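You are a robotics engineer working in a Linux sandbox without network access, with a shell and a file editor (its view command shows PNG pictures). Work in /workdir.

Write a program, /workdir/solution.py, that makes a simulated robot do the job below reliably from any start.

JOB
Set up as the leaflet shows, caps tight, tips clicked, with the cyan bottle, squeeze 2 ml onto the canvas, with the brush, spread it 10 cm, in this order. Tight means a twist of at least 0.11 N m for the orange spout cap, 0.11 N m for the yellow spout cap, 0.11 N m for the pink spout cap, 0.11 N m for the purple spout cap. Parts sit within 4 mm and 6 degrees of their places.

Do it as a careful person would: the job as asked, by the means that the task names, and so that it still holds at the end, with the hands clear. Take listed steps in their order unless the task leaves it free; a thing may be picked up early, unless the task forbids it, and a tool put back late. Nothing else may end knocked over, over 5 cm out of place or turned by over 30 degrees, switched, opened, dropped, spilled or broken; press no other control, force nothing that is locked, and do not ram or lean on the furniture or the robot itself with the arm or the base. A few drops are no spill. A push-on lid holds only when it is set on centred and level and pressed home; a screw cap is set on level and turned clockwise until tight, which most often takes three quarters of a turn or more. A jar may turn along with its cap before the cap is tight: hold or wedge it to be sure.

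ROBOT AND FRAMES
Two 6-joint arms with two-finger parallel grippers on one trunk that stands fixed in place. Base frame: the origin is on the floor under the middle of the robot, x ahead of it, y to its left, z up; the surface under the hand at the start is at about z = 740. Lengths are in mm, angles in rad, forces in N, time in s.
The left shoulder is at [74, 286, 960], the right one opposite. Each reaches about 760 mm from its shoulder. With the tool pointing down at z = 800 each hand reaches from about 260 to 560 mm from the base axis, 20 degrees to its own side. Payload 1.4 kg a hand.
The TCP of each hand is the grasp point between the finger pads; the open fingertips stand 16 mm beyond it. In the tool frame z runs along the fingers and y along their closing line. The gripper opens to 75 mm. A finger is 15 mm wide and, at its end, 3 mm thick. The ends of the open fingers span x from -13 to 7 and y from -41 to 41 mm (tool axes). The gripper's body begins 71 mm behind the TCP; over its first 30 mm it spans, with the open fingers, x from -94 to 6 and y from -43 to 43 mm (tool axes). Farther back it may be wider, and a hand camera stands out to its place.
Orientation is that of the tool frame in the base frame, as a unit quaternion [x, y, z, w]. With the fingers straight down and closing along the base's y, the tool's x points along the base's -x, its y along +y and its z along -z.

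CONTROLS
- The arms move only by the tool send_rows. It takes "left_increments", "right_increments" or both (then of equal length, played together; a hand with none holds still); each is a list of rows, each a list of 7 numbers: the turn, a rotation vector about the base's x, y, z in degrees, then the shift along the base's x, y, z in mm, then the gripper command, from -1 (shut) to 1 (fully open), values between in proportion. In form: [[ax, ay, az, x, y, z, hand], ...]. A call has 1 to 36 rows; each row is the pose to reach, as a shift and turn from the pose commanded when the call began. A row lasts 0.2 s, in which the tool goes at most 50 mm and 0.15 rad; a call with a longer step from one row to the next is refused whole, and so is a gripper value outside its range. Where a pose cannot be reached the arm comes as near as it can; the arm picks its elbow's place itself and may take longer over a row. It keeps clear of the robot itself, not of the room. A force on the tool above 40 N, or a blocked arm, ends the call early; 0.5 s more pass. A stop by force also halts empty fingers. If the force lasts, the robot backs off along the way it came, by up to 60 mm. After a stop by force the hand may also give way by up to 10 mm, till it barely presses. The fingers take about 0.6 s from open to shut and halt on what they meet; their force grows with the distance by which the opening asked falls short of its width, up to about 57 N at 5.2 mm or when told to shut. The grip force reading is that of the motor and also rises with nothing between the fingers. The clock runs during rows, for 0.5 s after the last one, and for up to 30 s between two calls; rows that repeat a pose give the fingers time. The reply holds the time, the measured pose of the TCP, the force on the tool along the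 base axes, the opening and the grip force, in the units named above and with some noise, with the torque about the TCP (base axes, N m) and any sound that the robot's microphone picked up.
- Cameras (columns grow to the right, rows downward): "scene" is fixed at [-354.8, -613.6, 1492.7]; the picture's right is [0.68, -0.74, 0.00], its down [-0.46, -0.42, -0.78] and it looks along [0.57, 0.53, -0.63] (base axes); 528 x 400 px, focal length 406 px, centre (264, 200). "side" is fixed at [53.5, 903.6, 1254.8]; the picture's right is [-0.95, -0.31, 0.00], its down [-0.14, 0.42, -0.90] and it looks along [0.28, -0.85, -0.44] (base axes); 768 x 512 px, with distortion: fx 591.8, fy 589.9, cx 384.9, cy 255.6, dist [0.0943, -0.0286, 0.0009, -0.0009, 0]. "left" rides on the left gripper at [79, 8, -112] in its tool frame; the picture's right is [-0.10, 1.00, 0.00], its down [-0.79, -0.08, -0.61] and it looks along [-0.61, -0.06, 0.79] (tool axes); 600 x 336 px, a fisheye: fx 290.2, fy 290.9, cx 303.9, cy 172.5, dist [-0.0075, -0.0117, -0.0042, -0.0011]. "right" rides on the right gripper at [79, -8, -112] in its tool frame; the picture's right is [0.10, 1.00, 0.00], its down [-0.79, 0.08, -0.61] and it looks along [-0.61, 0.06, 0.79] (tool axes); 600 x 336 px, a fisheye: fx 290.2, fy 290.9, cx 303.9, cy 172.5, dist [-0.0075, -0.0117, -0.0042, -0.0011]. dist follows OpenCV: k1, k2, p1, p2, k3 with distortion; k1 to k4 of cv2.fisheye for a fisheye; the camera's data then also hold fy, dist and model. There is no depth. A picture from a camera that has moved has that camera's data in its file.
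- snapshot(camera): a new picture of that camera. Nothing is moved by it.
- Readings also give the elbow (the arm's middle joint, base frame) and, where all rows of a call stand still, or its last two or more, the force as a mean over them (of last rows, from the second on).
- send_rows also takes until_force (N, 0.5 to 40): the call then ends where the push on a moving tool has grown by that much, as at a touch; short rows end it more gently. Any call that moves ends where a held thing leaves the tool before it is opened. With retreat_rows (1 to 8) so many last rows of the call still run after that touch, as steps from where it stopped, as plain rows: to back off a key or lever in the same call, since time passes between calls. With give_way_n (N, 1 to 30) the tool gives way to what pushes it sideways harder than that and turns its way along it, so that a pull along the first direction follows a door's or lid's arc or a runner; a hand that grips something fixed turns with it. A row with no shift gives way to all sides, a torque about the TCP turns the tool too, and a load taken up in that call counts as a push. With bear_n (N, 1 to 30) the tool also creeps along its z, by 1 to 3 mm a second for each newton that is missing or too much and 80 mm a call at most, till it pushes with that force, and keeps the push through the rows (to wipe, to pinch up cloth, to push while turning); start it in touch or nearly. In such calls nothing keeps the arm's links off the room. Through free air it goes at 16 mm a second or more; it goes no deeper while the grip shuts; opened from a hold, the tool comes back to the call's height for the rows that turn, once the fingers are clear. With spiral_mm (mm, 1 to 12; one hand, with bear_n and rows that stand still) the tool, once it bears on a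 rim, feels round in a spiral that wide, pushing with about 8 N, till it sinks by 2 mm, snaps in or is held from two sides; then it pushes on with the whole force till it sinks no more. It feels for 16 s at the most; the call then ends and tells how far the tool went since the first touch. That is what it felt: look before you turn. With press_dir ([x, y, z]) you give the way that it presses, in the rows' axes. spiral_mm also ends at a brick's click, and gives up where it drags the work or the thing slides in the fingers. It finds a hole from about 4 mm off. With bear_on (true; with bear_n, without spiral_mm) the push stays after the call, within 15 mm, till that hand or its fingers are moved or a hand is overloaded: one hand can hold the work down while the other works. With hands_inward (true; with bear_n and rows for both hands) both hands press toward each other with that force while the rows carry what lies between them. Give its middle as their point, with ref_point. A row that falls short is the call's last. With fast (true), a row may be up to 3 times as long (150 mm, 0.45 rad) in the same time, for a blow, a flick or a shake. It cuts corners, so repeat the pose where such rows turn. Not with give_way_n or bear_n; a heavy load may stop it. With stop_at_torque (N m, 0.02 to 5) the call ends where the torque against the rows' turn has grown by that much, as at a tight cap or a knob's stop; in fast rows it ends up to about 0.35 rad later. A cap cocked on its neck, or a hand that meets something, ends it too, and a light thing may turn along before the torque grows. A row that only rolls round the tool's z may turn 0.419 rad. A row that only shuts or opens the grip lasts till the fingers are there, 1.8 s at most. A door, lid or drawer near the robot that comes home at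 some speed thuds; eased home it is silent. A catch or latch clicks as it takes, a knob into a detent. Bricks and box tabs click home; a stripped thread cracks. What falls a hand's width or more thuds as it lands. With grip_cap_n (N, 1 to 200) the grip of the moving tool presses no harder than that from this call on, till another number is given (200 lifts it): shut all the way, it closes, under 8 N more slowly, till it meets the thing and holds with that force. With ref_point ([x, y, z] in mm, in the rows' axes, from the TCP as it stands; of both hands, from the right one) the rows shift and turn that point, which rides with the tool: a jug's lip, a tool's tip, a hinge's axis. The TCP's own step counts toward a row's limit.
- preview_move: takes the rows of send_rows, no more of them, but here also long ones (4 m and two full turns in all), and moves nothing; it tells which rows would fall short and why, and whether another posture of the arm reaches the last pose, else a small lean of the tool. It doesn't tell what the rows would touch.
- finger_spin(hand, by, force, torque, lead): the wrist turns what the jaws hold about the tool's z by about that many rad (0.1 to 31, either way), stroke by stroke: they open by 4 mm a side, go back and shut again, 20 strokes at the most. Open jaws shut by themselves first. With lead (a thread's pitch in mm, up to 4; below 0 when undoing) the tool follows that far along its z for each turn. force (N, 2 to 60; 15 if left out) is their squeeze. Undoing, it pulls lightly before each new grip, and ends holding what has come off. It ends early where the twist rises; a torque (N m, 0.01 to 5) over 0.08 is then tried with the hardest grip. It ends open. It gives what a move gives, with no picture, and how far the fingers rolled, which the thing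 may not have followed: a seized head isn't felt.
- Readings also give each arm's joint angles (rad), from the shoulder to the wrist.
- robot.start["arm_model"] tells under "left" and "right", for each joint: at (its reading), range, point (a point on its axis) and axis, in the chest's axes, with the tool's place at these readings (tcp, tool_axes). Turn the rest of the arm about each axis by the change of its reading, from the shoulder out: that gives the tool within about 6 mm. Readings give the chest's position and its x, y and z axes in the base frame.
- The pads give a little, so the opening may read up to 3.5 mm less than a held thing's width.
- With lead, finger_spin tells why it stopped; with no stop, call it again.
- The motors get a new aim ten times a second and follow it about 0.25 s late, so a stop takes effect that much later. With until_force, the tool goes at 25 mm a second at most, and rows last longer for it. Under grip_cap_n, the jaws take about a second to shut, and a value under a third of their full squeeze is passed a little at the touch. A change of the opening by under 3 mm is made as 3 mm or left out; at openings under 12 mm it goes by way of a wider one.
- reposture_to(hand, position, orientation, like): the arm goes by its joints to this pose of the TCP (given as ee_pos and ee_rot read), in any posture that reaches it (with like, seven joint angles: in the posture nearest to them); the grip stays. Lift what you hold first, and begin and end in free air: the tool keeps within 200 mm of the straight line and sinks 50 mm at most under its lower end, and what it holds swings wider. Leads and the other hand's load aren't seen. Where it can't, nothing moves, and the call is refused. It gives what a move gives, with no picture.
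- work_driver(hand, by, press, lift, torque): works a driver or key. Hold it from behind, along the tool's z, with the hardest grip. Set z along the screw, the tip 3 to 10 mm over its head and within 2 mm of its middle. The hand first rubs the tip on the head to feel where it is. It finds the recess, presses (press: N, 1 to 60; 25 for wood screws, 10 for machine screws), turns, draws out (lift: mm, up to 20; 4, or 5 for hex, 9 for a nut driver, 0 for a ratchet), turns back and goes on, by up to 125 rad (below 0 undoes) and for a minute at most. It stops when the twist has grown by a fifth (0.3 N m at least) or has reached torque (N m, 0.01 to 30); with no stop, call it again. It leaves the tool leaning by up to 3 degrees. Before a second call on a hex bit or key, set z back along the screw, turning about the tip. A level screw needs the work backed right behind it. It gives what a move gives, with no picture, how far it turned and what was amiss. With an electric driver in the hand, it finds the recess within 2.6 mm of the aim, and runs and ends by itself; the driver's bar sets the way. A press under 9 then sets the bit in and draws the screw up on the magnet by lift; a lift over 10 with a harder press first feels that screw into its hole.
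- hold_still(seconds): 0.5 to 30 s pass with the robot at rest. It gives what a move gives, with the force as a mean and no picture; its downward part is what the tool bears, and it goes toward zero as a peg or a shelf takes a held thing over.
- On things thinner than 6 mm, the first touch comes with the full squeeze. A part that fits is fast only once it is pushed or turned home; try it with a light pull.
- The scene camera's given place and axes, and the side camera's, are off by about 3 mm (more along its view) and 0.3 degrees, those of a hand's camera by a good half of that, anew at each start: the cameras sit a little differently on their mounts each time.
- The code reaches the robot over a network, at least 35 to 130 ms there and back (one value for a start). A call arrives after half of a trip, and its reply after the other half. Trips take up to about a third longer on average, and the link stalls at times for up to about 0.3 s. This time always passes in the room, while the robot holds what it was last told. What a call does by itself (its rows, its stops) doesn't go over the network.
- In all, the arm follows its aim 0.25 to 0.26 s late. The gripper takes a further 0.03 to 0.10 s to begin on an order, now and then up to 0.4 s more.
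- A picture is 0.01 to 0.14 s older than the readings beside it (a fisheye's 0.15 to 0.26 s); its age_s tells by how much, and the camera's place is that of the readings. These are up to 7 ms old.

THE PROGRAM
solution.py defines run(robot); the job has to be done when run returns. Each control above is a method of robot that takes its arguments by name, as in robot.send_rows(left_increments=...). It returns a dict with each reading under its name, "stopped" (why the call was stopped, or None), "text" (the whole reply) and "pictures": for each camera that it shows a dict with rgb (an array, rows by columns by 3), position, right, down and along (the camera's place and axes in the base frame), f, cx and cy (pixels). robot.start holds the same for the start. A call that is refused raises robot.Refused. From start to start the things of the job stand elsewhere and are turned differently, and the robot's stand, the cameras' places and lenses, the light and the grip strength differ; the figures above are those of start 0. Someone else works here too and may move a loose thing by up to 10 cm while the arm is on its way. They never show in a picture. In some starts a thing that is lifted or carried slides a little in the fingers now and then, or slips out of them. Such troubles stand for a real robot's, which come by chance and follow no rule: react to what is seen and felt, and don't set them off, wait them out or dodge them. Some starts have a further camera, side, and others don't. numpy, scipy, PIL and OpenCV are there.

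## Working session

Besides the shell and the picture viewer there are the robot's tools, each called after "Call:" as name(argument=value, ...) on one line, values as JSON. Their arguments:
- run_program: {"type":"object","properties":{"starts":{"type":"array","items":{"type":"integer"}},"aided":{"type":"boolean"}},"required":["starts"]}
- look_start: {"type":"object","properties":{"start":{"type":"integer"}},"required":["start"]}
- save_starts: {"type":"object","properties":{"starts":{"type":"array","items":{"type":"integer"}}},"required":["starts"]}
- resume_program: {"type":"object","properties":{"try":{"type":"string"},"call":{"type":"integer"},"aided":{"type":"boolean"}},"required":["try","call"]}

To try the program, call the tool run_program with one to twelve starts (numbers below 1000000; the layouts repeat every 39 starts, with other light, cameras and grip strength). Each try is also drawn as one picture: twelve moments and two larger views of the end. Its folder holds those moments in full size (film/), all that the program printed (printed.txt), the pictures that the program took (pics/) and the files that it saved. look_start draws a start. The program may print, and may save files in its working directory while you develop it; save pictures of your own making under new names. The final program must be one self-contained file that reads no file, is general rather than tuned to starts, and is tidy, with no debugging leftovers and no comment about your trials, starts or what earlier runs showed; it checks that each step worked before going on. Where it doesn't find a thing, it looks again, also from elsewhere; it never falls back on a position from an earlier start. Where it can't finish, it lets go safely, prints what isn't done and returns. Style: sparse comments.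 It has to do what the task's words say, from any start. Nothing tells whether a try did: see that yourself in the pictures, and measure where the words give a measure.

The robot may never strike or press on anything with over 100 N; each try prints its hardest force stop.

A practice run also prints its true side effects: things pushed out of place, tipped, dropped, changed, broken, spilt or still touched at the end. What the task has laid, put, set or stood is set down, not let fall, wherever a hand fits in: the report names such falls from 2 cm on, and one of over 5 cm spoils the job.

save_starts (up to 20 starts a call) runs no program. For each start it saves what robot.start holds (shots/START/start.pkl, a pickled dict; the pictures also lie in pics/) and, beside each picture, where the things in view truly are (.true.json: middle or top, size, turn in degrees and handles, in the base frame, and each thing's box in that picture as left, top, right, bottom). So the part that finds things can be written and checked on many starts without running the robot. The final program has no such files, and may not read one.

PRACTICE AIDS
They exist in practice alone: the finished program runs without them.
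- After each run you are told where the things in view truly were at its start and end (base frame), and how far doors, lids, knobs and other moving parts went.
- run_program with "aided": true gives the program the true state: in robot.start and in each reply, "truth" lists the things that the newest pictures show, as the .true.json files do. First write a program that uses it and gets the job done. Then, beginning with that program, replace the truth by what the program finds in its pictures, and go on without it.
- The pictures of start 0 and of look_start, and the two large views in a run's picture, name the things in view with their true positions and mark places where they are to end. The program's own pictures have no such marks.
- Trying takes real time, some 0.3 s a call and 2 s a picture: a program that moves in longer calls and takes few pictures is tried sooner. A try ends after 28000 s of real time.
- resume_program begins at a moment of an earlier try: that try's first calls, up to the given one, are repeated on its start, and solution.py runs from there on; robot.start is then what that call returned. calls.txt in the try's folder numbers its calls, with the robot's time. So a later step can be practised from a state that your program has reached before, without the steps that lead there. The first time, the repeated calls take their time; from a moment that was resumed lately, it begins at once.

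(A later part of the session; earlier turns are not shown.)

```bash
cd /workdir/w; cat src/f_hands.py
```

```text
# ---------------------------------------------------------------- picking up and setting down

TILTS = np.array([-16, -8, 0, 8, 16, 24, 31, 37, 42, 46, 50, 55, 60, 63, 65, 67, 72]) * DEG
RISE = 32.0
CANT = 5 * DEG


def holds_of(thing):
    """Tool poses in a thing's frame, one for each tilt that suits it."""
    tilts = {"squeeze bottle": TILTS[9:], "brush": TILTS[:12]}.get(thing.kind, TILTS)
    if not thing.upright:
        tilts = np.outer((-1, 1), (42, 46, 50, 55, 60, 66, 72, 79, 86)).ravel() * DEG
    height = thing.grip.height + 5.5 * (np.abs(np.sin(tilts)) + np.cos(tilts))
    holds = hand_pose(np.outer(height, (0, 0, 1)), 0.0, tilts) @ shift(0, 0, -11)
    return shift(-8) @ np.vstack([holds, turn("z", np.pi) @ holds]) if thing.kind == "brush" else holds


def spins_of(thing):
    return turn("z", np.arange(thing.fold) * 2 * np.pi / thing.fold)


def clear_of(thing, tool, share=1.0):
    """Where the open hand comes from and goes back to: above the thing, or behind it if it is taken from the side."""
    if thing.kind in ("squeeze bottle", "canvas"):
        return tool @ shift(0, 0, -48 * share)
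    return shift(0, 0, RISE * share) @ tool


def canted(angle):
    """Tips a riser onto its front left foot, or with a negative angle onto the right one."""
    angle = np.asarray(angle, float)[..., None]
    corner = np.where(angle < 0, (22.3, -22.3, 0), (22.3, 22.3, 0))
    return swung(np.eye(4), corner, np.cross((0, 0, 1), corner) * np.abs(angle) / norm(corner)[..., None])


class Site:
    """Where a thing is to go: a pose on a carrier, entered from above by some depth. If keyed, its heading counts."""

    def __init__(self, carrier, local, depth=0.0, keyed=False):
        self.carrier, self.local, self.depth, self.keyed = carrier, local, depth, keyed

    @property
    def pose(self):
        return self.local if self.carrier is None else self.carrier.pose @ self.local


class Hands(World):
    """Takes things from place to place."""

    # Planning

    def rate_way(self, arm, tools, gap, without, load=False):
        """The cost of going through tool poses; their first axis runs along the way."""
        q = arm.motors(tools)
        room = joint_room(q).min(0)
        good, cost = room > 0.0, np.full(room.shape, np.inf)
        if good.any():
            clearance = self.clearance(arm, q[:, good].reshape(-1, 6), gap, without, load, False)
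            cost[good] = (crowding(clearance.reshape(len(q), -1).min(0) - 1) + (0.12 / (room[good] + 0.02)) ** 2
                          + 0.25 * (q[0, good, 4:] ** 2).sum(-1))
            for posture in arm.shunned:
                cost[good] += 5 * np.exp(-(joint_way(q[:, good], posture).min(0) / 120) ** 2)
        return cost

    def rate(self, arm, thing, site, holds):
        """The cost of working on a thing at a site, for each hold and each spin of the thing."""
        poses = site.pose @ spins_of(thing)
        tools = poses @ holds[:, None]
        way = [tools, clear_of(thing, tools, 0.7), shift(0, 0, RISE + site.depth) @ tools]
        if thing is self.cyan:
            way.append(clear_of(thing, tools))
        if thing.kind == "riser" and site.depth:
            way.append(shift(0, 0, 12) @ poses @ canted(CANT) @ holds[:, None])
        return self.rate_way(arm, np.array(way), thing.grip.width + 14, (thing,)) + (np.pi - lean(tools)) ** 2

    def spots(self, thing, count):
        """Free places on the table that both arms can reach."""
        places = apply(self.tray.pose, grid(np.arange(-150, 130, 30), np.arange(-390, 391, 30), [TABLE]))
        others = self.solids(thing) + self.room
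        free = np.min([other.distance(places + (0, 0, height)) for other in others for height in (8, 50)], 0)
        reach = np.max([norm(places[:, :2] - foot[:2, 3]) for foot in FEET.values()], 0)
        cost = crowding((free - 28) / 3) + (reach / 480) ** 6
        chosen = []
        while len(chosen) < count and np.isfinite(cost.min()):
            chosen.append(places[cost.argmin()])
            cost[norm(places - chosen[-1]) < 55] = np.inf
        return chosen

    def leg(self, thing, start, end):
        """The best way for one arm to take a thing from site to site: (cost, arm, hold)."""
        holds, best = holds_of(thing), (np.inf, None, None)
        for arm in self.arms:
            there = self.rate(arm, thing, end, holds)
            if there.min() < best[0]:
                cost = self.rate(arm, thing, start, holds) + np.minimum(there, there.min(1)[:, None] + 15 * end.keyed)
                tilt, spin = np.unravel_index(cost.argmin(), cost.shape)
                if cost.min() < best[0]:
                    best = cost.min(), arm, spins_of(thing)[spin] @ holds[tilt]
        return best

    def plan(self, thing, site, toll=6.0):
        """The next move of a thing toward its site, straight or, for a toll, by way of a stop: (cost, arm, hold, site)."""
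        start = Site(None, thing.pose)
        best = *self.leg(thing, start, site), site
        for place in self.spots(thing, 5) if best[0] > toll + 4 else ():
            for angle in (0, 30, 60) if thing.fold == 4 else (0, 120, 240) if site.keyed else (0,):
                stop = Site(None, shift(*place) @ turn("z", angle * DEG), keyed=site.keyed)
                cost, arm, hold = self.leg(thing, start, stop)
                if cost + toll < best[0]:
                    cost += toll + self.leg(thing, stop, site)[0]
                    best = (cost, arm, hold, stop) if cost < best[0] else best
        DEV.note("plan", thing.name, best[0], best[1] and best[1].side, "direct" if best[3] is site else best[3].pose[:2, 3], best[1] and 180 - lean(best[2]) / DEG)  # dev
        return best

    # Measuring

    def in_hand(self, arm, slide, swing):
        """The doubt of a held thing, which can slide and swing between the pads."""
        axes = np.kron(np.eye(2), arm.pose[:3, :3]) @ lever(arm.held.local[:3, 3] - (0, 0, 11))
        return axes @ spread((slide, 0.7, slide), (0.3, swing, 0.3)) @ axes.T

    def stack(self, thing):
        """The doubts of a thing in the rack and of those under it, the lowest first."""
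        if thing is None or thing is self.tray:
            return {}
        own = spread((1.2, 1.2, 0.3), (0.1, 0.1, 0.01)) if thing.carrier is self.tray else spread(0.2, (0.2, 0.2, 0.01))
        return {**self.stack(thing.carrier), thing: own}

    def views_of(self, arm, watched):
        return self.look_both(arm) if watched else [self.look(arm)]

    def slid(self, arm, views):
        """The held thing's pose if the views plainly show that it has slid down between the pads, else None."""
        thing, others, across = arm.held, self.standing(), arm.pose[:3, 1]
        down, drops = across * across[2] - (0, 0, 1), np.arange(-2, 16.0)
        poses = shift(*np.outer(down / norm(down), drops)) @ thing.pose
        own = copy.copy(views[-1])
        own.pose = arm.pose @ self.calibration.mount(arm.side)
        total, count = np.sum([[contrast(view, outline(view, thing, pose, others), pose, 2.5) for pose in poses]
                               for view in views[:-1] + [own]], 0).T
        scores = total / (count + 3)
        DEV.note("  slid?", thing.name, drops[scores.argmax()], scores.max(), scores.max() - scores[drops <= 2].max(), "SLID" * int(scores.max() > max(0.4, scores[drops <= 2].max() + 0.08)))  # dev
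        return poses[scores.argmax()] if scores.max() > max(0.4, scores[drops <= 2].max() + 0.08) else None

    def measure(self, arm, carrier, watched, slide=1.2, swing=0.5):
        """Measures how the held thing lies in the hand, which is about as it was taken unless it has slid."""
        thing, views = arm.held, self.views_of(arm, watched)
        thing.local = arm.grasp
        pose = self.slid(arm, views)
        if pose is not None:
            thing.put(pose, arm)
            slide, swing = max(slide, 2.5), max(swing, 1.5)
        self.gauge({**self.stack(carrier), thing: self.in_hand(arm, slide, swing)}, views)
        if slide > 2:
            arm.grasp = thing.local
        DEV.note("measured", thing.name, likeness(thing, thing.pose, views, self.standing()), thing.pose[:3, 3], "lean", lean(thing.pose) / DEG, DEV.true(thing))  # dev

    # Acting

    def pick(self, arm, thing, hold):
        width, _, squeeze, weight = thing.grip
        if thing.kind == "riser":
            spin = turn("z", np.arctan2(-hold[0, 1], hold[1, 1]))
            thing.local, hold = thing.local @ spin, inverse(spin) @ hold
        planned = thing.pose
        self.travel(arm, arm.motors(clear_of(thing, planned @ hold)), width + 14)
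        view = self.look(arm)
        there = self.refit(thing, view, max(1.5, np.sqrt(thing.doubt[:2, :2].trace())))
        if there is False:
            there = self.refit(thing, view, 8.0, wide=True)
        DEV.draw(self, view, "pick", [thing])  # dev
        thing.lost = there is False
        step = difference(thing.pose, planned)
        self.review(view)
        if there is False or norm(step[:3]) > 10 or abs(step[5]) > 12 * DEG:
            raise Failed(f"the {thing.name} has been moved")
        tool = thing.pose @ hold
        thing.home = thing.pose if thing.home is None else thing.home
        arm.settle(clear_of(thing, tool, 0.19))
        arm.wiggle(arm.motors(clear_of(thing, tool, np.array([0.12, 0.05, 0, 0, 0, 0]))), np.linspace(1.6, 0.5, 6))
        for _ in range(3):
            DEV.note("at grasp", difference(tool, arm.pose)[:3], DEV.true(thing), thing.pose[:3, 3])  # dev
            if not 2 < norm(difference(tool, arm.pose)[:3] * (1, 1, 0.6)) < 9:
                break
            arm.settle(tool)
        if norm(difference(tool, arm.pose)[:3]) < 8:
            arm.grip(0, LIGHT if thing is self.cyan and not thing.upright else squeeze)
        if abs(arm.gap - width + 1) > 4:
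            arm.shunned.append(arm.goal)
            arm.grip(width + 14)
            arm.glide(clear_of(thing, arm.target))
            thing.lost = True
            raise Failed(f"the fingers missed the {thing.name}")
        offset = (inverse(tool) @ arm.pose)[:3, 3]
        arm.take(thing, hold, shift(offset[0], 0, offset[2]))
        arm.glide(shift(0, 0, RISE) @ arm.target, force=(0, 0, weight))

    def bring(self, arm, site):
        """Carries the held thing above its site; gives the tool's pose as a function of the thing's place there."""
        thing = arm.held
        as_held, as_planned = self.rate(arm, thing, site, np.array([inverse(thing.local), arm.hold]))
        cost = np.minimum(as_held, as_planned + 30) + 15 * site.keyed * (np.arange(thing.fold) > 0)
        if np.isinf(cost.min()):
            raise Failed(f"the {thing.name} cannot be brought to its place")
        spin = spins_of(thing)[cost.argmin()]

        def tool(height, x=0.0, y=0.0, cant=0.0):
            return site.pose @ spin @ shift(x, y, height) @ canted(cant) @ inverse(thing.local)

        self.travel(arm, arm.motors(tool(site.depth + 24)))
        return tool

    def line_up(self, arm, site, watched, pose, tolerance):
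        """Settles at a pose, which is a function of what has been measured, till the cameras agree."""
        for _ in range(4):
            arm.settle(pose())
            self.measure(arm, site.carrier, watched)
            DEV.note("lined up", difference(arm.pose, pose())[:3])  # dev
            if norm(difference(arm.pose, pose())[:2]) < tolerance:
                break

    def enter(self, arm, site, tool, watched, attempt):
        """Lowers a round thing lightly into the site, circling after a first attempt; tells whether it went in."""
        self.line_up(arm, site, watched, lambda: tool(site.depth + 6), 1.8)
        radius = (0, 1.8, 3.0, 4.0)[attempt % 4]
        row = np.arange(22 if radius else 12)
        height = np.interp(row, (1, 9), (site.depth + 5, max(site.depth - 12, -3)))
        circle = np.interp(row, (5, 10, 16, 20), (0, 0.6, 1, 0)) * radius * np.exp(0.9j * row)
        arm.wiggle(arm.motors(tool(height, circle.real, circle.imag)), np.interp(row, (0, len(row) - 4, len(row)), (1.2, 1.3, 0.4)))
        DEV.note("entered", attempt, difference(arm.pose, tool(0))[:3])  # dev
        return difference(arm.pose, tool(0))[2] < max(site.depth - 7, site.depth / 2)

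    def seat(self, arm, site, tool, watched, attempt):
        """Dips one foot of a riser into the frame, slides it into the corner, eases off each wall and rights it."""
        side = -1 if attempt % 2 and joint_room(arm.motors(tool(12, cant=-CANT))) > 0.02 else 1
        self.line_up(arm, site, watched, lambda: tool(site.depth + 5, -2.5, -2.5 * side, side * CANT), 2.5)
        keys = np.array([(0, 9, -2.5, -2.5, 1), (5, 1, -2.5, -2.5, 1), (10, 0, 3, 4.5, 1), (14, -0.5, -2.5, 4.5, 1),
                         (17, -0.5, 2.5, 4.5, 1), (21, -1, 2.5, -2, 0.8), (24, -1, 0.5, 1, 0.3), (28, -2, 0, 0, 0)])
        row = np.arange(29)
        height, x, y, cant = (np.interp(row, keys[:, 0], column) for column in keys.T[1:])
        arm.wiggle(arm.motors(tool(height, x, y * side, cant * side * CANT)), np.interp(row, (0, 25, 29), (1.2, 1.3, 0.4)))
        DEV.note("entered", attempt, difference(arm.pose, tool(0))[:3])  # dev
        return difference(arm.pose, tool(0))[2] < site.depth / 2

    def click(self, arm, site, tool, watched, attempt):
        """Sets a push fit on and presses it home; tells whether it snapped."""
        x, y = [(0, 0), (0, 0), (-1.3, 0), (1.3, 0), (0, 1.3), (0, -1.3)][attempt % 6]
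        self.line_up(arm, site, watched, lambda: tool(site.depth + 5, x, y), 1.3)
        arm.wiggle(arm.motors(tool(np.linspace(site.depth + 4, site.depth - 0.5, 8), x, y)), np.linspace(1.4, 0.5, 8))
        DEV.note("slipped on", attempt, difference(arm.pose, tool(0, x, y)) * D6)  # dev
        if norm(difference(arm.pose, tool(0, x, y))[:2]) > 2.2:
            return False
        for press in 14, 20:
            shares = np.array([0.04, 0.12, 0.25, 0.4, 0.55, 0.7, 0.85, 1, 1, 0.8, 0.6, 0.4, 0.2, 0])
            heights = np.interp(np.arange(len(shares)), (1, 7), (site.depth - 0.5, 0)) - press * shares / 8
            arm.play(arm.motors(tool(heights, x, y)), force=np.outer(press * shares, (0, 0, -1)), rest=1)
            miss = difference(arm.pose, tool(0, x, y))
            DEV.note("pressed", press, miss * D6)  # dev
            if "snap" in arm.heard:
                return True
            if miss[2] < 3 or norm(miss[:2]) > 3.5:
                break
        self.measure(arm, site.carrier, watched)
        miss = difference(arm.held.pose, site.pose)
        return miss[2] < 2 and norm(miss[:2]) < 2.5

    def set_down(self, arm, site):
        thing = arm.held
        tool = self.bring(arm, site)
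        scene = arm, site.pose[:3, 3] + (0, 0, site.depth + 18), (site.carrier,)
        watched = site.depth > 0 and self.watch(*scene)
        self.measure(arm, site.carrier, watched)
        if site.depth:
            insert = {"riser": self.seat, "tip": self.click}.get(thing.kind, self.enter)
            for attempt in range(8):
                if insert(arm, site, tool, watched, attempt):
                    break
                arm.glide(tool(site.depth + 8))
                if arm.adrift:
                    watched = self.watch(*scene, berth=80 + 10 * attempt)
                if attempt % 2:
                    self.measure(arm, site.carrier, watched, 3.0, 3.0)
            else:
                arm.shunned.append(arm.goal)
                raise Failed(f"the {thing.name} does not go into its place")
        else:
            arm.settle(tool(6))
        arm.glide(tool(-3), 5.0, force=(0, 0, -1), rest=1)
        DEV.note("down", difference(arm.pose, tool(0)) * D6)  # dev
        self.calibration.loosen_tray(0.5, 0.1)
        place = site.pose[:3, 3] if site.depth else (*thing.pose[:2, 3], site.pose[2, 3])
        arm.forget(shift(*place) @ turn("z", heading(thing.pose)), site.carrier)
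        arm.grip(thing.grip.width + 12)
        arm.glide(clear_of(thing, arm.target), force=np.zeros(3))
        if site.depth:
            self.confirm(thing, site, self.views_of(arm, watched))

    def confirm(self, thing, site, views):
        """Checks that a thing sits in its site; if not, notes where it is and fails."""
        self.gauge({**self.stack(site.carrier), thing: spread((1.5, 1.5, 2.5), (1.5, 1.5, 3 if thing.fold < 5 else 0.01))}, views)
        score, count = likeness(thing, thing.pose, views, self.standing())
        miss = difference(thing.pose, site.pose)
        DEV.note("PLACED", thing.name, score, count, miss[:3], lean(thing.pose) / DEG, DEV.true(thing))  # dev
        seated = norm(miss[:2]) < 3.5 and miss[2] < 3.2
        height = site.pose[2, 3] + (0 if seated else miss[2])
        thing.put(shift(*thing.pose[:2, 3], height) @ turn("z", heading(thing.pose)), site.carrier)
        if count >= 10 and score < 0.7 * thing.convincing:
            thing.put(shift(*thing.pose[:2, 3], thing.level))
            thing.lost = True
        if thing.lost or not seated:
            raise Failed(f"the {thing.name} does not sit in its place")

    def set_aside(self, thing):
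        """Takes a thing to a free spot; tells whether a hand could."""
        stops = [Site(None, shift(*place) @ turn("z", heading(thing.pose)), keyed=True) for place in self.spots(thing, 4)]
        legs = [(*self.leg(thing, Site(None, thing.pose), stop), stop) for stop in stops]
        _, arm, hold, stop = min(legs, key=lambda leg: leg[0], default=[None] * 4)
        DEV.note("set aside", thing.name, _, arm and arm.side, arm and 180 - lean(hold) / DEG)  # dev
        if arm is not None:
            self.pick(arm, thing, hold)
            self.set_down(arm, stop)
        return arm is not None

    def make_room(self, thing, site, toll, worth):
        """Sets a neighbour aside if moving a thing then costs less than some worth; tells whether it did."""
        loose = [other for other in self.things
                 if other is not thing and other.carrier is None and other.fold > 1 and not other.lost]
        for other in sorted(loose, key=lambda other: norm(other.pose[:2, 3] - thing.pose[:2, 3]))[:4]:
            place, other.local = other.local, None
            helps = self.plan(thing, site, toll)[0] < worth
            other.local = place
            if helps and self.set_aside(other):
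                return True
        return False

    def fetch(self, thing):
        """Brings a thing nearer that cannot go to its site from where it is; a far cap is taken by its spout."""
        thing.grip = GRIPS["spout" if thing.kind == "cap" else thing.kind]
        if not self.set_aside(thing):
            raise Failed(f"the {thing.name} cannot be reached")

    def move(self, thing, site):
        thing.site = site
        for toll in 6, 16, 30, 100:
            thing.grip = GRIPS[thing.kind]
            self.locate(thing, 1.0 if thing.kind == "tip" else 2.0)
            cost, arm, hold, end = self.plan(thing, site, toll)
            if cost > toll + 12 and self.make_room(thing, site, toll, cost - 6):
                cost, arm, hold, end = self.plan(thing, site, toll)
            if arm is None:
                self.fetch(thing)
                continue
            self.pick(arm, thing, hold)
            self.set_down(arm, end)
            if end is site:
                return
        raise Failed(f"the {thing.name} cannot be brought to its place")

    # Recovering

    def put_away(self, arm):
        """Sets the held thing down where it came from, or else on a free spot."""
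        thing = arm.held
        spots = [Site(None, shift(*place)) for place in self.spots(thing, 3) if thing.fold > 1]
        for site in [Site(None, thing.home, keyed=True)] + spots:
            try:
                return self.set_down(arm, site)
            except Failed:
                if arm.held is None:
                    return
        raise Failed(f"the {thing.name} cannot be put down")

    def tidy(self, thing):
        """Makes sure that a tool stands in its place, and takes it there if it has fallen."""
        for _ in range(3):
            self.locate(thing, 0.0)
            step = difference(thing.pose, thing.home)
            if thing.upright and norm(step[:3]) < 30 and (thing.fold > 1 or norm(step[3:]) < 20 * DEG):
                return
            self.move(thing, Site(None, thing.home, keyed=True))
        raise Failed(f"the {thing.name} is not in its place")

    def back_off(self, arm):
        """Takes the hand up, or else back, if it is close to anything."""
        if self.clearance(arm, arm.q[None], arm.gap)[0] < 12:
            if arm.held is None:
                arm.grip(arm.gap + 12)
            poses = nudged(arm.pose, np.c_[np.outer((0, 0.5, 1), -30 * arm.pose[:3, 2]) + (0, 0, 40), np.zeros((3, 3))])
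            reachable = poses[joint_room(arm.motors(poses)) > 0]
            if len(reachable):
                arm.glide(reachable[0], force=np.zeros(3))

    def recover(self):
        """Leaves both hands empty and clear of the things, as far as that can be done."""
        for arm in self.arms:
            with contextlib.suppress(Failed, ValueError):
                self.back_off(arm)
                arm.find_aim(arm.opening)
                if arm.held is not None:
                    self.put_away(arm)

    def insist(self, step, *arguments):
        """Repeats a step that went wrong, after getting the hands free, and shuns the postures in which it did."""
        for arm in self.arms:
            arm.shunned.clear()
        for remaining in reversed(range(5)):
            try:
                return step(*arguments)
            except (Failed, ValueError):
                DEV.note("TROUBLE", repr(__import__("sys").exc_info()[1]))  # dev
                self.recover()
                if not remaining or any(arm.held for arm in self.arms):
                    raise

    def withdraw(self):
        """Lowers what a hand still holds till it touches, lets it go, and parks both hands."""
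        for arm in self.arms:
            with contextlib.suppress(Failed, ValueError):
                if arm.held is not None:
                    height = apply(arm.held.pose, arm.held.points)[:, 2].min() - TABLE
                    arm.glide(shift(0, 0, -height - 5) @ arm.target, 5.0, until_force=8)
                    arm.forget(arm.held.pose)
                    self.back_off(arm)
                self.travel(arm, PARKED[arm.side])
```

```bash
cd /workdir/w; cat src/e_world.py
```

```text
# ---------------------------------------------------------------- what is known of the room

PARKED = {"left": np.array([0.35, 0.0, 1.6, 1.25, 0.0, 0.0]), "right": np.array([-0.15, 0.0, 1.6, 1.25, 0.0, 0.0])}
SURVEY = {"left": [(290, 90, 960, -35, -5), (290, 240, 960, -20, -8), (280, 380, 960, 10, -8), (420, 250, 960, -60, 25),
                   (380, 160, 940, -10, 15)],
          "right": [(290, -90, 975, 35, -3), (280, -270, 975, 20, -5), (270, -400, 975, -10, -5), (440, -320, 975, 0, 12),
                    (430, -230, 975, 65, 25), (400, -160, 975, 10, 15)]}


def postures():
    """Many tool poses from the arm's foot, from which to choose one to look from."""
    q = np.random.default_rng(2).uniform((-1.3, -0.6, 0.6, -0.6, -1.1, -1.6), (1.3, 1.3, 2.4, 1.45, 1.1, 1.6), (150000, 6))
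    tools = links(q[joint_room(q) > 0.06])[-1]
    return tools[(tools[:, 0, 3] > 130) & (np.abs(tools[:, 2, 3] - 50) < 150) & (tools[:, 2, 2] < -0.3)]


POSTURES = postures()


def in_sight(cameras, points, slack=0.0):
    """Whether points lie well within a hand camera's picture and clear of its fingers."""
    x, y, z = np.moveaxis(apply(inverse(cameras), points), -1, 0)
    framed = (np.abs(x) < (0.8 + 2 * slack) * z) & (y > -(0.42 + slack) * z) & (z > 170)
    return framed & (y * z < 0.6 * x ** 2 - (0.25 - slack / 2) * z ** 2)


def crowding(clearance):
    return np.where(clearance > 0, (7 / (np.abs(clearance) + 1.5)) ** 2, np.inf)


class World:
    """The arms, the things, and the ways of looking at them and of moving among them."""

    def __init__(self, robot):
        self.robot, self.calibration = robot, Calibration()
        self.arms = [Arm(robot, self.calibration, side) for side in FEET]
        self.tray = Thing("tray", "tray")
        self.tray.put(self.calibration.tray())
        self.canvas, self.brush = Thing("canvas", "canvas", "marble"), Thing("brush", "brush", "orange")
        self.cyan, self.cup = Thing("cyan bottle", "squeeze bottle", "teal"), Thing("drip cup", "cup", "hollow")
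        self.risers = [Thing("riser", "riser", "sky") for _ in FRAMES]
        self.bottles, self.caps, self.tips = ([Thing(f"{colour} {kind}", kind, colour) for colour in COLOURS]
                                              for kind in ("bottle", "cap", "tip"))
        self.things = [self.canvas, self.brush, *self.risers, self.cyan, *self.bottles, self.cup, *self.caps, *self.tips]
        self.fixtures = [self.tray]
        self.plate = Thing("base plate", "room", pieces=[block((-90, 172), (-445, 445), (790, 862))])
        self.plate.put(np.eye(4))
        self.room = [self.plate]
        self.white = {}

    def other(self, arm):
        return self.arms[arm is self.arms[0]]

    def solids(self, *without):
        return [thing for thing in self.fixtures + self.things if thing.local is not None
                and not any(thing is left or thing.rides_on(left) for left in without)]

    def standing(self, *without):
        """What may hide a thing in a picture."""
        return ([thing for thing in self.solids(*without) if thing in self.fixtures or not thing.lost]
                + [self.plate] + [arm.fingers() for arm in self.arms])

    def rests(self, thing):
        """The levels and attitudes in which to seek a thing; one that has been handled may have fallen."""
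        if thing.home is None:
            return [(thing.level, np.eye(4))]
        levels = {TABLE, MAT + 2, RACK_TOP, thing.level, self.canvas.level + 17.6}
        rests = [(level, attitude) for level in levels for attitude in thing.attitudes()]
        rises = () if thing.site is None else {0, thing.site.depth}
        return rests + [(thing.site.pose[2, 3] + rise, np.eye(4)) for rise in rises]

    def has_room(self, thing, place, others):
        """Whether a thing could rest at a place: on the table, on another thing, or at the site it was meant for."""
        site = None if thing.site is None else thing.site.pose[:3, 3]
        if site is not None and norm(place - site) < 15 + thing.site.depth and -1 < place[2] - site[2] < thing.site.depth + 1:
            return True
        x, y = apply(inverse(self.tray.pose), place)[0, :2]
        below, above = np.min([other.distance(place + np.array([(0, 0, -2), (0, 0, 8)])) for other in others], 0)
        return -215 < x < 340 and abs(y) < 700 and above > 4 and (place[2] in (TABLE, thing.level) or below < 6)

    # Looking

    def look(self, arm):
        """Takes a picture and learns from the tray in it where the camera is."""
        picture = self.robot.snapshot(camera=arm.side)["pictures"][arm.side]
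        arm.q = solve_joints(inverse(FEET[arm.side]) @ View.stated_pose(picture) @ inverse(MOUNTS[arm.side]))
        view = View(picture, *self.calibration.expect(arm.side, arm.q, arm.drift))
        view.arm, view.q, view.drift = arm, arm.q, arm.drift
        view.clear &= 1 - view.silhouette(finger_hulls(arm.gap), 3, self.calibration.mount(arm.side))
        centres, radii = (rows[2 * len(FINGER_BALLS):] for rows in self.other(arm).balls(self.other(arm).q, 0, False))
        for pixel, size in zip(view.project(centres), radii / norm(centres - view.eye) * view.focal[0]):
            cv2.circle(view.clear, tuple(map(int, pixel)), int(1.1 * size) + 2, 0, -1)
        view.white = self.white.get(arm.side, view.white)
        view.placed = self.place_view(view)
        if view.placed:
            arm.trim = self.calibration.trim(arm.side, arm.q, arm.drift, view.pose)
            if arm.side not in self.white and view.balance(apply(self.tray.pose, BARE_TABLE)):
                self.white[arm.side] = view.white
        else:
            view.pose = arm.pose @ self.calibration.mount(arm.side)
            view.doubt = spread(0.7, 0.15)
        DEV.viewed(self, view)  # dev
        return view

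    def place_view(self, view):
        """Fits a view to the tray, which may have slid; tells whether that worked."""
        calibration, tray, state = self.calibration, self.tray.pose, (view.arm.side, view.q, view.drift)
        hidden = view.silhouette([hull for thing in self.solids() + [self.other(view.arm).fingers()]
                                  if thing is not self.tray and norm(thing.pose[:2, 3] - view.eye[:2]) < 700
                                  for hull in thing.hulls()], 2)
        saved = calibration.covariance.copy()
        best = None
        for slide in (0, 4, 50):
            calibration.loosen_tray(slide, slide / 5)
            view.pose, view.doubt = calibration.expect(*state)
            vague = view.doubt.diagonal()[:3].max() > 3 ** 2 or view.doubt.diagonal()[3:].max() > (0.7 * DEG) ** 2
            start = None
            if view.doubt.diagonal()[:3].max() > 12 ** 2 or view.doubt.diagonal()[3:].max() > (1.2 * DEG) ** 2:
                start = nudged(view.pose, search(lambda x: tray_match(view, tray, nudged(view.pose, x), hidden), view.doubt))
            fit = fit_camera(view, tray, start, hidden, (8, 5, 3, 2) if vague else (5, 3, 2))
            if fit is None:
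                break
            step = difference(fit[0], view.pose)
            surprise = step @ np.linalg.solve(view.doubt, step)
            DEV.note("tray", slide, fit[3], surprise, step * (1, 1, 1, 57.3, 57.3, 57.3))  # dev
            if fit[3] > (0.7 if slide > 10 else 0.55) and surprise < 25:
                best = fit
                break
        if best is None:
            calibration.covariance = saved
            view.pose, view.doubt = calibration.expect(*state)
            return False
        view.doubt = np.linalg.inv(np.linalg.inv(view.doubt) + best[1]) + spread(0.15, 0.03)
        view.pose = calibration.learn(*state, *best[:3])
        self.tray.put(calibration.tray())
        return True

    def seek(self, thing, views, within=np.inf):
        """Searches the views for a thing, near its last place if asked; tells whether it was found."""
        others = self.standing(thing)

        def allowed(place):
            return (thing.local is None or norm(place[:2] - thing.pose[:2, 3]) < within) and self.has_room(thing, place, others)

        found = find(thing, views, self.rests(thing), others, allowed)
        DEV.note("seek", thing.name, found and (round(float(found[0]), 2), found[1][:3, 3]))  # dev
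        if found is None or found[0] < thing.convincing:
            return False
        thing.put(found[1])
        thing.doubt, thing.lost = found[2], False
        return True

    def refit(self, thing, view, slide=4.0, wide=False):
        """Measures a standing thing anew. Gives None if it is out of sight, else whether it is there."""
        others = self.standing(thing)
        doubt = resting(thing, slide) + (0 if thing.home is None else thing.doubt)
        pose, doubt = track(thing, doubt, [view], others) if wide else fit_thing(thing, thing.pose, doubt, [view], others)
        score, count = likeness(thing, pose, [view], others)
        DEV.note("refit", thing.name, score, count, difference(pose, thing.pose) * (1, 1, 1, 57.3, 57.3, 57.3), np.sqrt(doubt.diagonal()[:2]))  # dev
        if count < 10:
            return None
        if score < thing.convincing:
            return False
        thing.put(pose, thing.carrier)
        thing.doubt, thing.lost = doubt, False
        return True

    def gauge(self, doubts, views):
        """Measures things together with the cameras; each has its own doubt against what carries it."""
        things = list(doubts)
        owners = things + [view.arm for view in views]
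        poses = [thing.pose for thing in things] + [view.pose for view in views]
        chain = np.eye(6 * len(owners)).reshape(len(owners), 6, -1)
        for i, thing in enumerate(things):
            if thing.carrier in owners:
                j = owners.index(thing.carrier)
                chain[i] += lever(poses[i][:3, 3] - poses[j][:3, 3]) @ chain[j]
                if j >= len(things):
                    poses[i] = poses[j] @ inverse(self.calibration.mount(thing.carrier.side)) @ thing.local
        chain = chain.reshape(6 * len(owners), -1)
        doubt = chain @ block_diag(*doubts.values(), *(view.doubt for view in views)) @ chain.T
        found = adjust(things, poses[:len(things)], doubt, views, self.standing())[0]
        for i, owner in enumerate(owners): DEV.note("   gauge", getattr(owner, "name", None) or owner.side, difference(found[i], poses[i]) * D6)  # dev
        for view, pose in zip(views, found[len(things):]):
            view.pose, view.arm.trim = pose, self.calibration.trim(view.arm.side, view.q, view.drift, pose)
        for thing, pose in zip(things, found):
            thing.put(pose, thing.carrier)
        for view in views: DEV.draw(self, view, "gauge", things)  # dev

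    def look_both(self, arm):
        """A view from the other hand and one from this one, both placed against the tray as it is now."""
        first, tray = self.look(self.other(arm)), self.tray.pose
        second = self.look(arm)
        if first.placed:
            first.pose = self.tray.pose @ inverse(tray) @ first.pose
        return [first, second]

    def review(self, view):
        """Checks the loose things in a view and follows those that have been moved."""
        for thing in self.things:
            if thing.carrier is None and not thing.lost and norm(thing.pose[:3, 3] - view.eye) < 480:
                score, count = likeness(thing, thing.pose, [view], self.standing(thing))
                if count >= 16 and score < 0.6 * thing.convincing and self.refit(thing, view) is False:
                    thing.lost = True
        for thing in self.things:
            if thing.lost and thing.home is None:
                self.seek(thing, [view], 140)

    def viewpoints(self, arm, middle, without, floor, across=None, margin=0.0, berth=None, marks=None):
        """Joint angles from which the hand's camera has a free sight of a place, and if it can of some marks, the best first.

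        It looks from above, or else across the line of sight from another eye. With a margin, that much around
        the place must be clear of the other hand and of its load. With a berth, the arm keeps that far from
        the other one, also when that goes down.
        """
        partner, mount = self.other(arm), self.calibration.mount(arm.side)
        tools = np.vstack([arm.target[None], self.calibration.foot(arm.side) @ POSTURES])
        tools = tools[in_sight(tools @ mount, middle)[:, 0] & (tools[:, 2, 3] > floor)]
        q, cameras = arm.motors(tools), tools @ mount
        eyes, (x, _, z) = cameras[:, :3, 3], apply(inverse(cameras), middle)[:, 0].T
        reach = norm(eyes - middle)
        rays = (middle - eyes) / reach[:, None]
        way = joint_way(q, arm.goal)
        cost = reach / 100 + np.abs(x / z) + way / 400 + (way > 5) + 0.25 * (q[:, 4:] ** 2).sum(1)
        if marks is not None:
            cost += 12 * (1 - in_sight(cameras, marks, 0.17).mean(1))
        if across is not None:
            sight = middle - across
            cost += 2.5 / (norm(np.cross(rays, sight / norm(sight))) + 0.01) + 4 * (rays[:, 2] + 0.5) ** 2
        else:
            cost += 4 * (1 + rays[:, 2])
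        centres, radii = partner.balls(partner.q, partner.gap, margin > 0)
        along = (centres - middle) @ rays.T
        gaps = np.sqrt(np.maximum(norm(centres - middle)[:, None] ** 2 - np.minimum(along, 0) ** 2, 0)) - radii[:, None]
        cost += np.interp(gaps.min(0), (-3, 4 + margin, 12 + margin), (6, 1, 0))
        best = np.argsort(np.where(joint_room(q) > 0.03, cost, np.inf))[:400]
        q, eyes, cost = q[best], eyes[best], cost[best]
        rays, reach = rays[best], reach[best]  # dev
        for other in self.solids(*self.arms, *without) + self.room[:2]:
            start, ends = apply(inverse(other.pose), middle)[0], apply(inverse(other.pose), eyes)
            for grow, price in (4.0, 4.0), (15.0, 1.0):
                cost += price * np.any([pierces(piece, start, ends, grow, False) for piece in other.pieces], 0)
        if len(q) == 0:
            return q
        roomy = self.clearance(arm, q, 30, partner=partner.held is not None) > 20
        for drop in (0, 40) if berth else ():
            roomy &= self.apart(arm.balls(q, 30), partner, partner.motors(shift(0, 0, -drop) @ partner.pose)) > berth
        DEV.note("   viewpoints", arm.side, across is not None, len(q), np.sum(roomy), np.sort(cost[roomy])[:3], rays[roomy][cost[roomy].argmin()] if np.any(roomy) else "", reach[roomy][cost[roomy].argmin()] if np.any(roomy) else "")  # dev
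        return q[roomy][np.argsort(cost[roomy])]

    def nearest(self, place):
        return min(self.arms, key=lambda arm: norm(FEET[arm.side][:3, 3] - place))

    def look_at(self, place, without=(), floor=TABLE + 185, **options):
        """Looks at a place with a free hand, the nearer if it can; gives None if neither can."""
        for arm in self.nearest(place), self.other(self.nearest(place)):
            for choice in self.viewpoints(arm, place, without, floor, **options)[:1] if arm.held is None else ():
                self.travel(arm, choice, 10)
                view = self.look(arm)
                self.review(view)
                return view
        return None

    def inspect(self, thing, slide=4.0):
        """Looks at a thing from above and measures it; tells whether it is there."""
        view = self.look_at(apply(thing.pose, thing.middle)[0], (thing,), thing.level + 185)
        there = None if view is None else self.refit(thing, view, slide)
        thing.lost = thing.lost if there is None else not there
        return not thing.lost

    def make_sure(self, thing):
        """Takes a closer look at a find; it takes two views to tell how a thing lies that may have fallen."""
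        if thing.home is None or thing.fold == 1:
            return self.inspect(thing)
        middle, thing.lost = apply(thing.pose, thing.middle)[0], True
        first = self.look_at(middle, (thing,), middle[2] + 130)
        second = first and self.look_at(middle, (thing,), middle[2] + 100, across=first.eye)
        return first is not None and self.seek(thing, [view for view in (first, second) if view], 40 + thing.radius)

    def hunt(self, thing, looks=30):
        """Looks for a lost thing, first around its last place and then all over the table."""
        places = apply(self.tray.pose, grid(np.arange(-170, 300, 90), np.arange(-630, 631, 90), [TABLE]))
        last = self.tray.pose[:3, 3] + (0, -250, TABLE) if thing.local is None else thing.pose[:3, 3]
        places = np.vstack([last, places[np.argsort(norm(places - last))]])
        for _ in range(looks):
            if len(places) == 0:
                break
            view = self.look_at(places[0] + (0, 0, 10), (thing,), TABLE + 210)
            places = places[1:]
            if view is not None:
                if (not thing.lost or self.seek(thing, [view])) and self.make_sure(thing):
                    return True
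                hidden = view.silhouette([hull for other in self.standing(thing, self.tray) if other is not self.plate
                                          for hull in other.hulls()], 4)
                seen = view.sees(places) & (view.sample(hidden, view.project(places), False) == 0) if len(places) else []
                places = places[~(seen & (norm(places - view.eye) < 340))] if len(places) else places
        return False

    def locate(self, thing, accuracy=2.0):
        """Makes sure of a loose thing's place, and looks for others that have gone missing."""
        for other in self.things:
            if other.lost and other.local is not None and other is not thing and not self.hunt(other, 4):
                other.local = None
        if not thing.lost and thing.doubt[:2, :2].trace() > accuracy ** 2:
            self.inspect(thing)
        if thing.lost and not self.hunt(thing):
            raise Failed(f"the {thing.name} was not found")

    def watch(self, worker, middle, without, across=True, margin=0.0, berth=58.0):
        """Brings the free hand's camera to where it sees what the working hand does at a place."""
        arm, eye = self.other(worker), (worker.pose @ self.calibration.mount(worker.side))[:3, 3]
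        for choice in self.viewpoints(arm, middle, without, TABLE + 130, eye if across else None, margin, berth)[:60:20]:
            corners = self.route(arm, choice, arm.gap)[1] if joint_way(arm.goal, choice) > 5 else ()
            if corners is not None:
                if len(corners):
                    self.go(arm, corners, 10)
                return True
        self.travel(arm, PARKED[arm.side])
        return False

    def survey(self):
        """Calibrates both hands on the tray and finds the things."""
        views = []
        for arm in self.arms:
            self.go(arm, PARKED[arm.side], 10, 0)
        for swing in 0, 15, -15:
            for arm in self.arms:
                if arm.side not in self.white:
                    for x, y, z, azimuth, tilt in SURVEY[arm.side]:
                        self.go(arm, arm.motors(hand_pose((x, y, z), (azimuth + swing) * DEG, (tilt + abs(swing) / 2) * DEG)))
                        views.append(self.look(arm))
                    self.go(arm, PARKED[arm.side], rest=0)
        if len(self.white) < 2:
            raise Failed("the tray was not found")
        for view in views:
            view.white, view.cache = self.white[view.arm.side], {}
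            view.placed = view.placed or self.place_view(view)
        for view in views:
            view.pose, view.doubt = self.calibration.expect(view.arm.side, view.q, view.drift)
            fit = fit_camera(view, self.tray.pose)
            if fit is not None and fit[3] > 0.55:
                view.pose = fit[0]
        self.furnish(find_leaflet(views + [View(self.robot.start["pictures"]["scene"])], self.tray.pose))
        for thing in self.things:
            self.seek(thing, views)
        self.locate(self.canvas, np.inf)
        stand = Thing("stand", "stand")
        stand.put(self.canvas.pose @ shift(0, 0, -50))
        self.fixtures.append(stand)
        for thing in self.things:
            if thing.lost:
                self.hunt(thing, 12)
        DEV.surveyed(self, views)  # dev

    def furnish(self, foot):
        """Adds the side wall and the leaflet; an unseen leaflet is given all the room behind the rack."""
        half = 360 if foot is None else 235
        wedge = Piece([(x, y, z) for y in (-half, half) for x, z in ((-6, 0), (146, 268), (280, 0), (280, 268))])
        leaflet = Thing("leaflet", "room", pieces=[wedge])
        wall = Thing("wall", "room", pieces=[block((-300, 500), (-800, -720), (TABLE, 1400))])
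        leaflet.put(self.tray.pose @ shift(185, 0, TABLE) if foot is None else foot)
        wall.put(self.tray.pose)
        self.room += [leaflet, wall]

    # Moving

    def clearance(self, arm, q, gap, without=(), load=True, partner=True):
        """The least distance between the arm and the room, for each set of joint angles."""
        centres, radii = arm.balls(q, gap, load)
        above = centres[..., 2] - radii - TABLE
        # The fingertips may go right down to the table.
        above[..., :8] += 12
        # The hand must also keep off its own shoulder.
        offsets = centres[..., :-10, :] - FEET[arm.side][:3, 3]
        offsets[..., 2] = np.maximum(offsets[..., 2] - 30, 0)
        least = np.minimum(above.min(-1), (norm(offsets) - radii[:-10] - 72).min(-1))
        low, high = centres.min((0, 1)) - 90, centres.max((0, 1)) + 90
        for thing in self.solids(arm, *without) + self.room:
            middle = apply(thing.pose, thing.middle)[0]
            if norm(middle - np.clip(middle, low, high)) < thing.radius:
                least = np.minimum(least, (thing.distance(centres) - radii).min(-1))
        if partner:
            least = np.minimum(least, self.apart((centres, radii), self.other(arm), self.other(arm).q) - 30)
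        return least

    def apart(self, balls, arm, q):
        """How far each set of balls stays from an arm at joint angles."""
        (centres, radii), (there, sizes) = balls, arm.balls(q, arm.gap)
        gaps = cdist(centres.reshape(-1, 3), there[18:]) - sizes[18:]
        return (gaps.min(1).reshape(centres.shape[:2]) - radii).min(-1)

    def route(self, arm, goal, gap):
        """A short and roomy way in joint space: its cost beyond that of the straight way, and its corners."""
        ends = np.array([arm.goal, goal])
        poses = self.calibration.tool(arm.side, ends)
        upright = arm.held is not None and lean(poses @ arm.held.local).max() < 8 * DEG
        inward = (FEET[arm.side][:3, 3] - poses[:, :3, 3]) * (1, 1, 0)
        inward /= norm(inward)[:, None]
        rng = np.random.default_rng(1)
        lifts = grid((0, 35, 80, 130), (0, 35, 80, 130))
        plain = np.zeros((len(lifts), 2, 3))
        plain[..., 2] = lifts
        varied = rng.uniform(0, 120, (40, 2, 1)) * inward + rng.uniform((-25, -25, 20), (25, 25, 220), (40, 2, 3))
        best, sunk = (np.inf, None), max(3 - self.clearance(arm, ends[:1], gap)[0], 0)
        for offsets in (plain, varied):
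            vias = np.clip(arm.motors(shift(*np.moveaxis(offsets, -1, 0)) @ poses), JOINT_LOW + 0.02, JOINT_HIGH - 0.02)
            for pair in vias:
                corners = np.vstack([ends[0], pair, ends[1]])
                length = np.r_[0, np.cumsum(joint_way(corners[:-1], corners[1:]) + 1e-6)]
                if length[-1] / 100 > best[0]:
                    continue
                at = np.linspace(0, length[-1], 3 + int(length[-1] / 22))[1:-1]
                q = np.stack([np.interp(at, length, c) for c in corners.T], 1)
                allowance = np.clip(18 - 0.3 * np.minimum(at, length[-1] - at), 0, None) + np.interp(at, (30, 90), (sunk, 0))
                cost = length[-1] / 100 + 3 * crowding(self.clearance(arm, q, gap) - 10 + allowance).max()
                if upright:
                    cost += (lean(self.calibration.tool(arm.side, q) @ arm.held.local).max() / (14 * DEG)) ** 4
                if cost < best[0]:
                    best = cost, corners[1:]
            if best[0] < joint_way(*ends) / 100 + 4:
                break
        return best[0] - joint_way(*ends) / 100, best[1]

    def travel(self, arm, goal, opening=None, rest=1):
        """Takes an arm to joint angles; the other arm is parked if it is in the way and can be."""
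        if joint_way(arm.goal, goal) < 5:
            return
        other, gap = self.other(arm), max(arm.gap, opening or 0)
        movable = other.held is None and joint_way(other.goal, PARKED[other.side]) > 20
        crowded = movable and self.clearance(arm, goal[None], gap, [self.tray, *self.things])[0] < 25
        cost, corners = (np.inf, None) if crowded else self.route(arm, goal, gap)
        if movable and cost > 6:
            retreat = self.route(other, PARKED[other.side], other.gap)[1]
            if retreat is not None:
                self.go(other, retreat, rest=0)
            corners = self.route(arm, goal, gap)[1]
        if corners is None:
            raise Failed("no free way for the arm")
        self.go(arm, corners, opening, rest)

    def park(self, arm):
        self.travel(arm, PARKED[arm.side], rest=0)

    def go(self, arm, corners, opening=None, rest=1):
        arm.trim = np.zeros(6)
        if not arm.follow(corners, 40.0 if arm.held is None else 30.0, opening, rest):
            raise Failed("the arm was stopped on its way")
```

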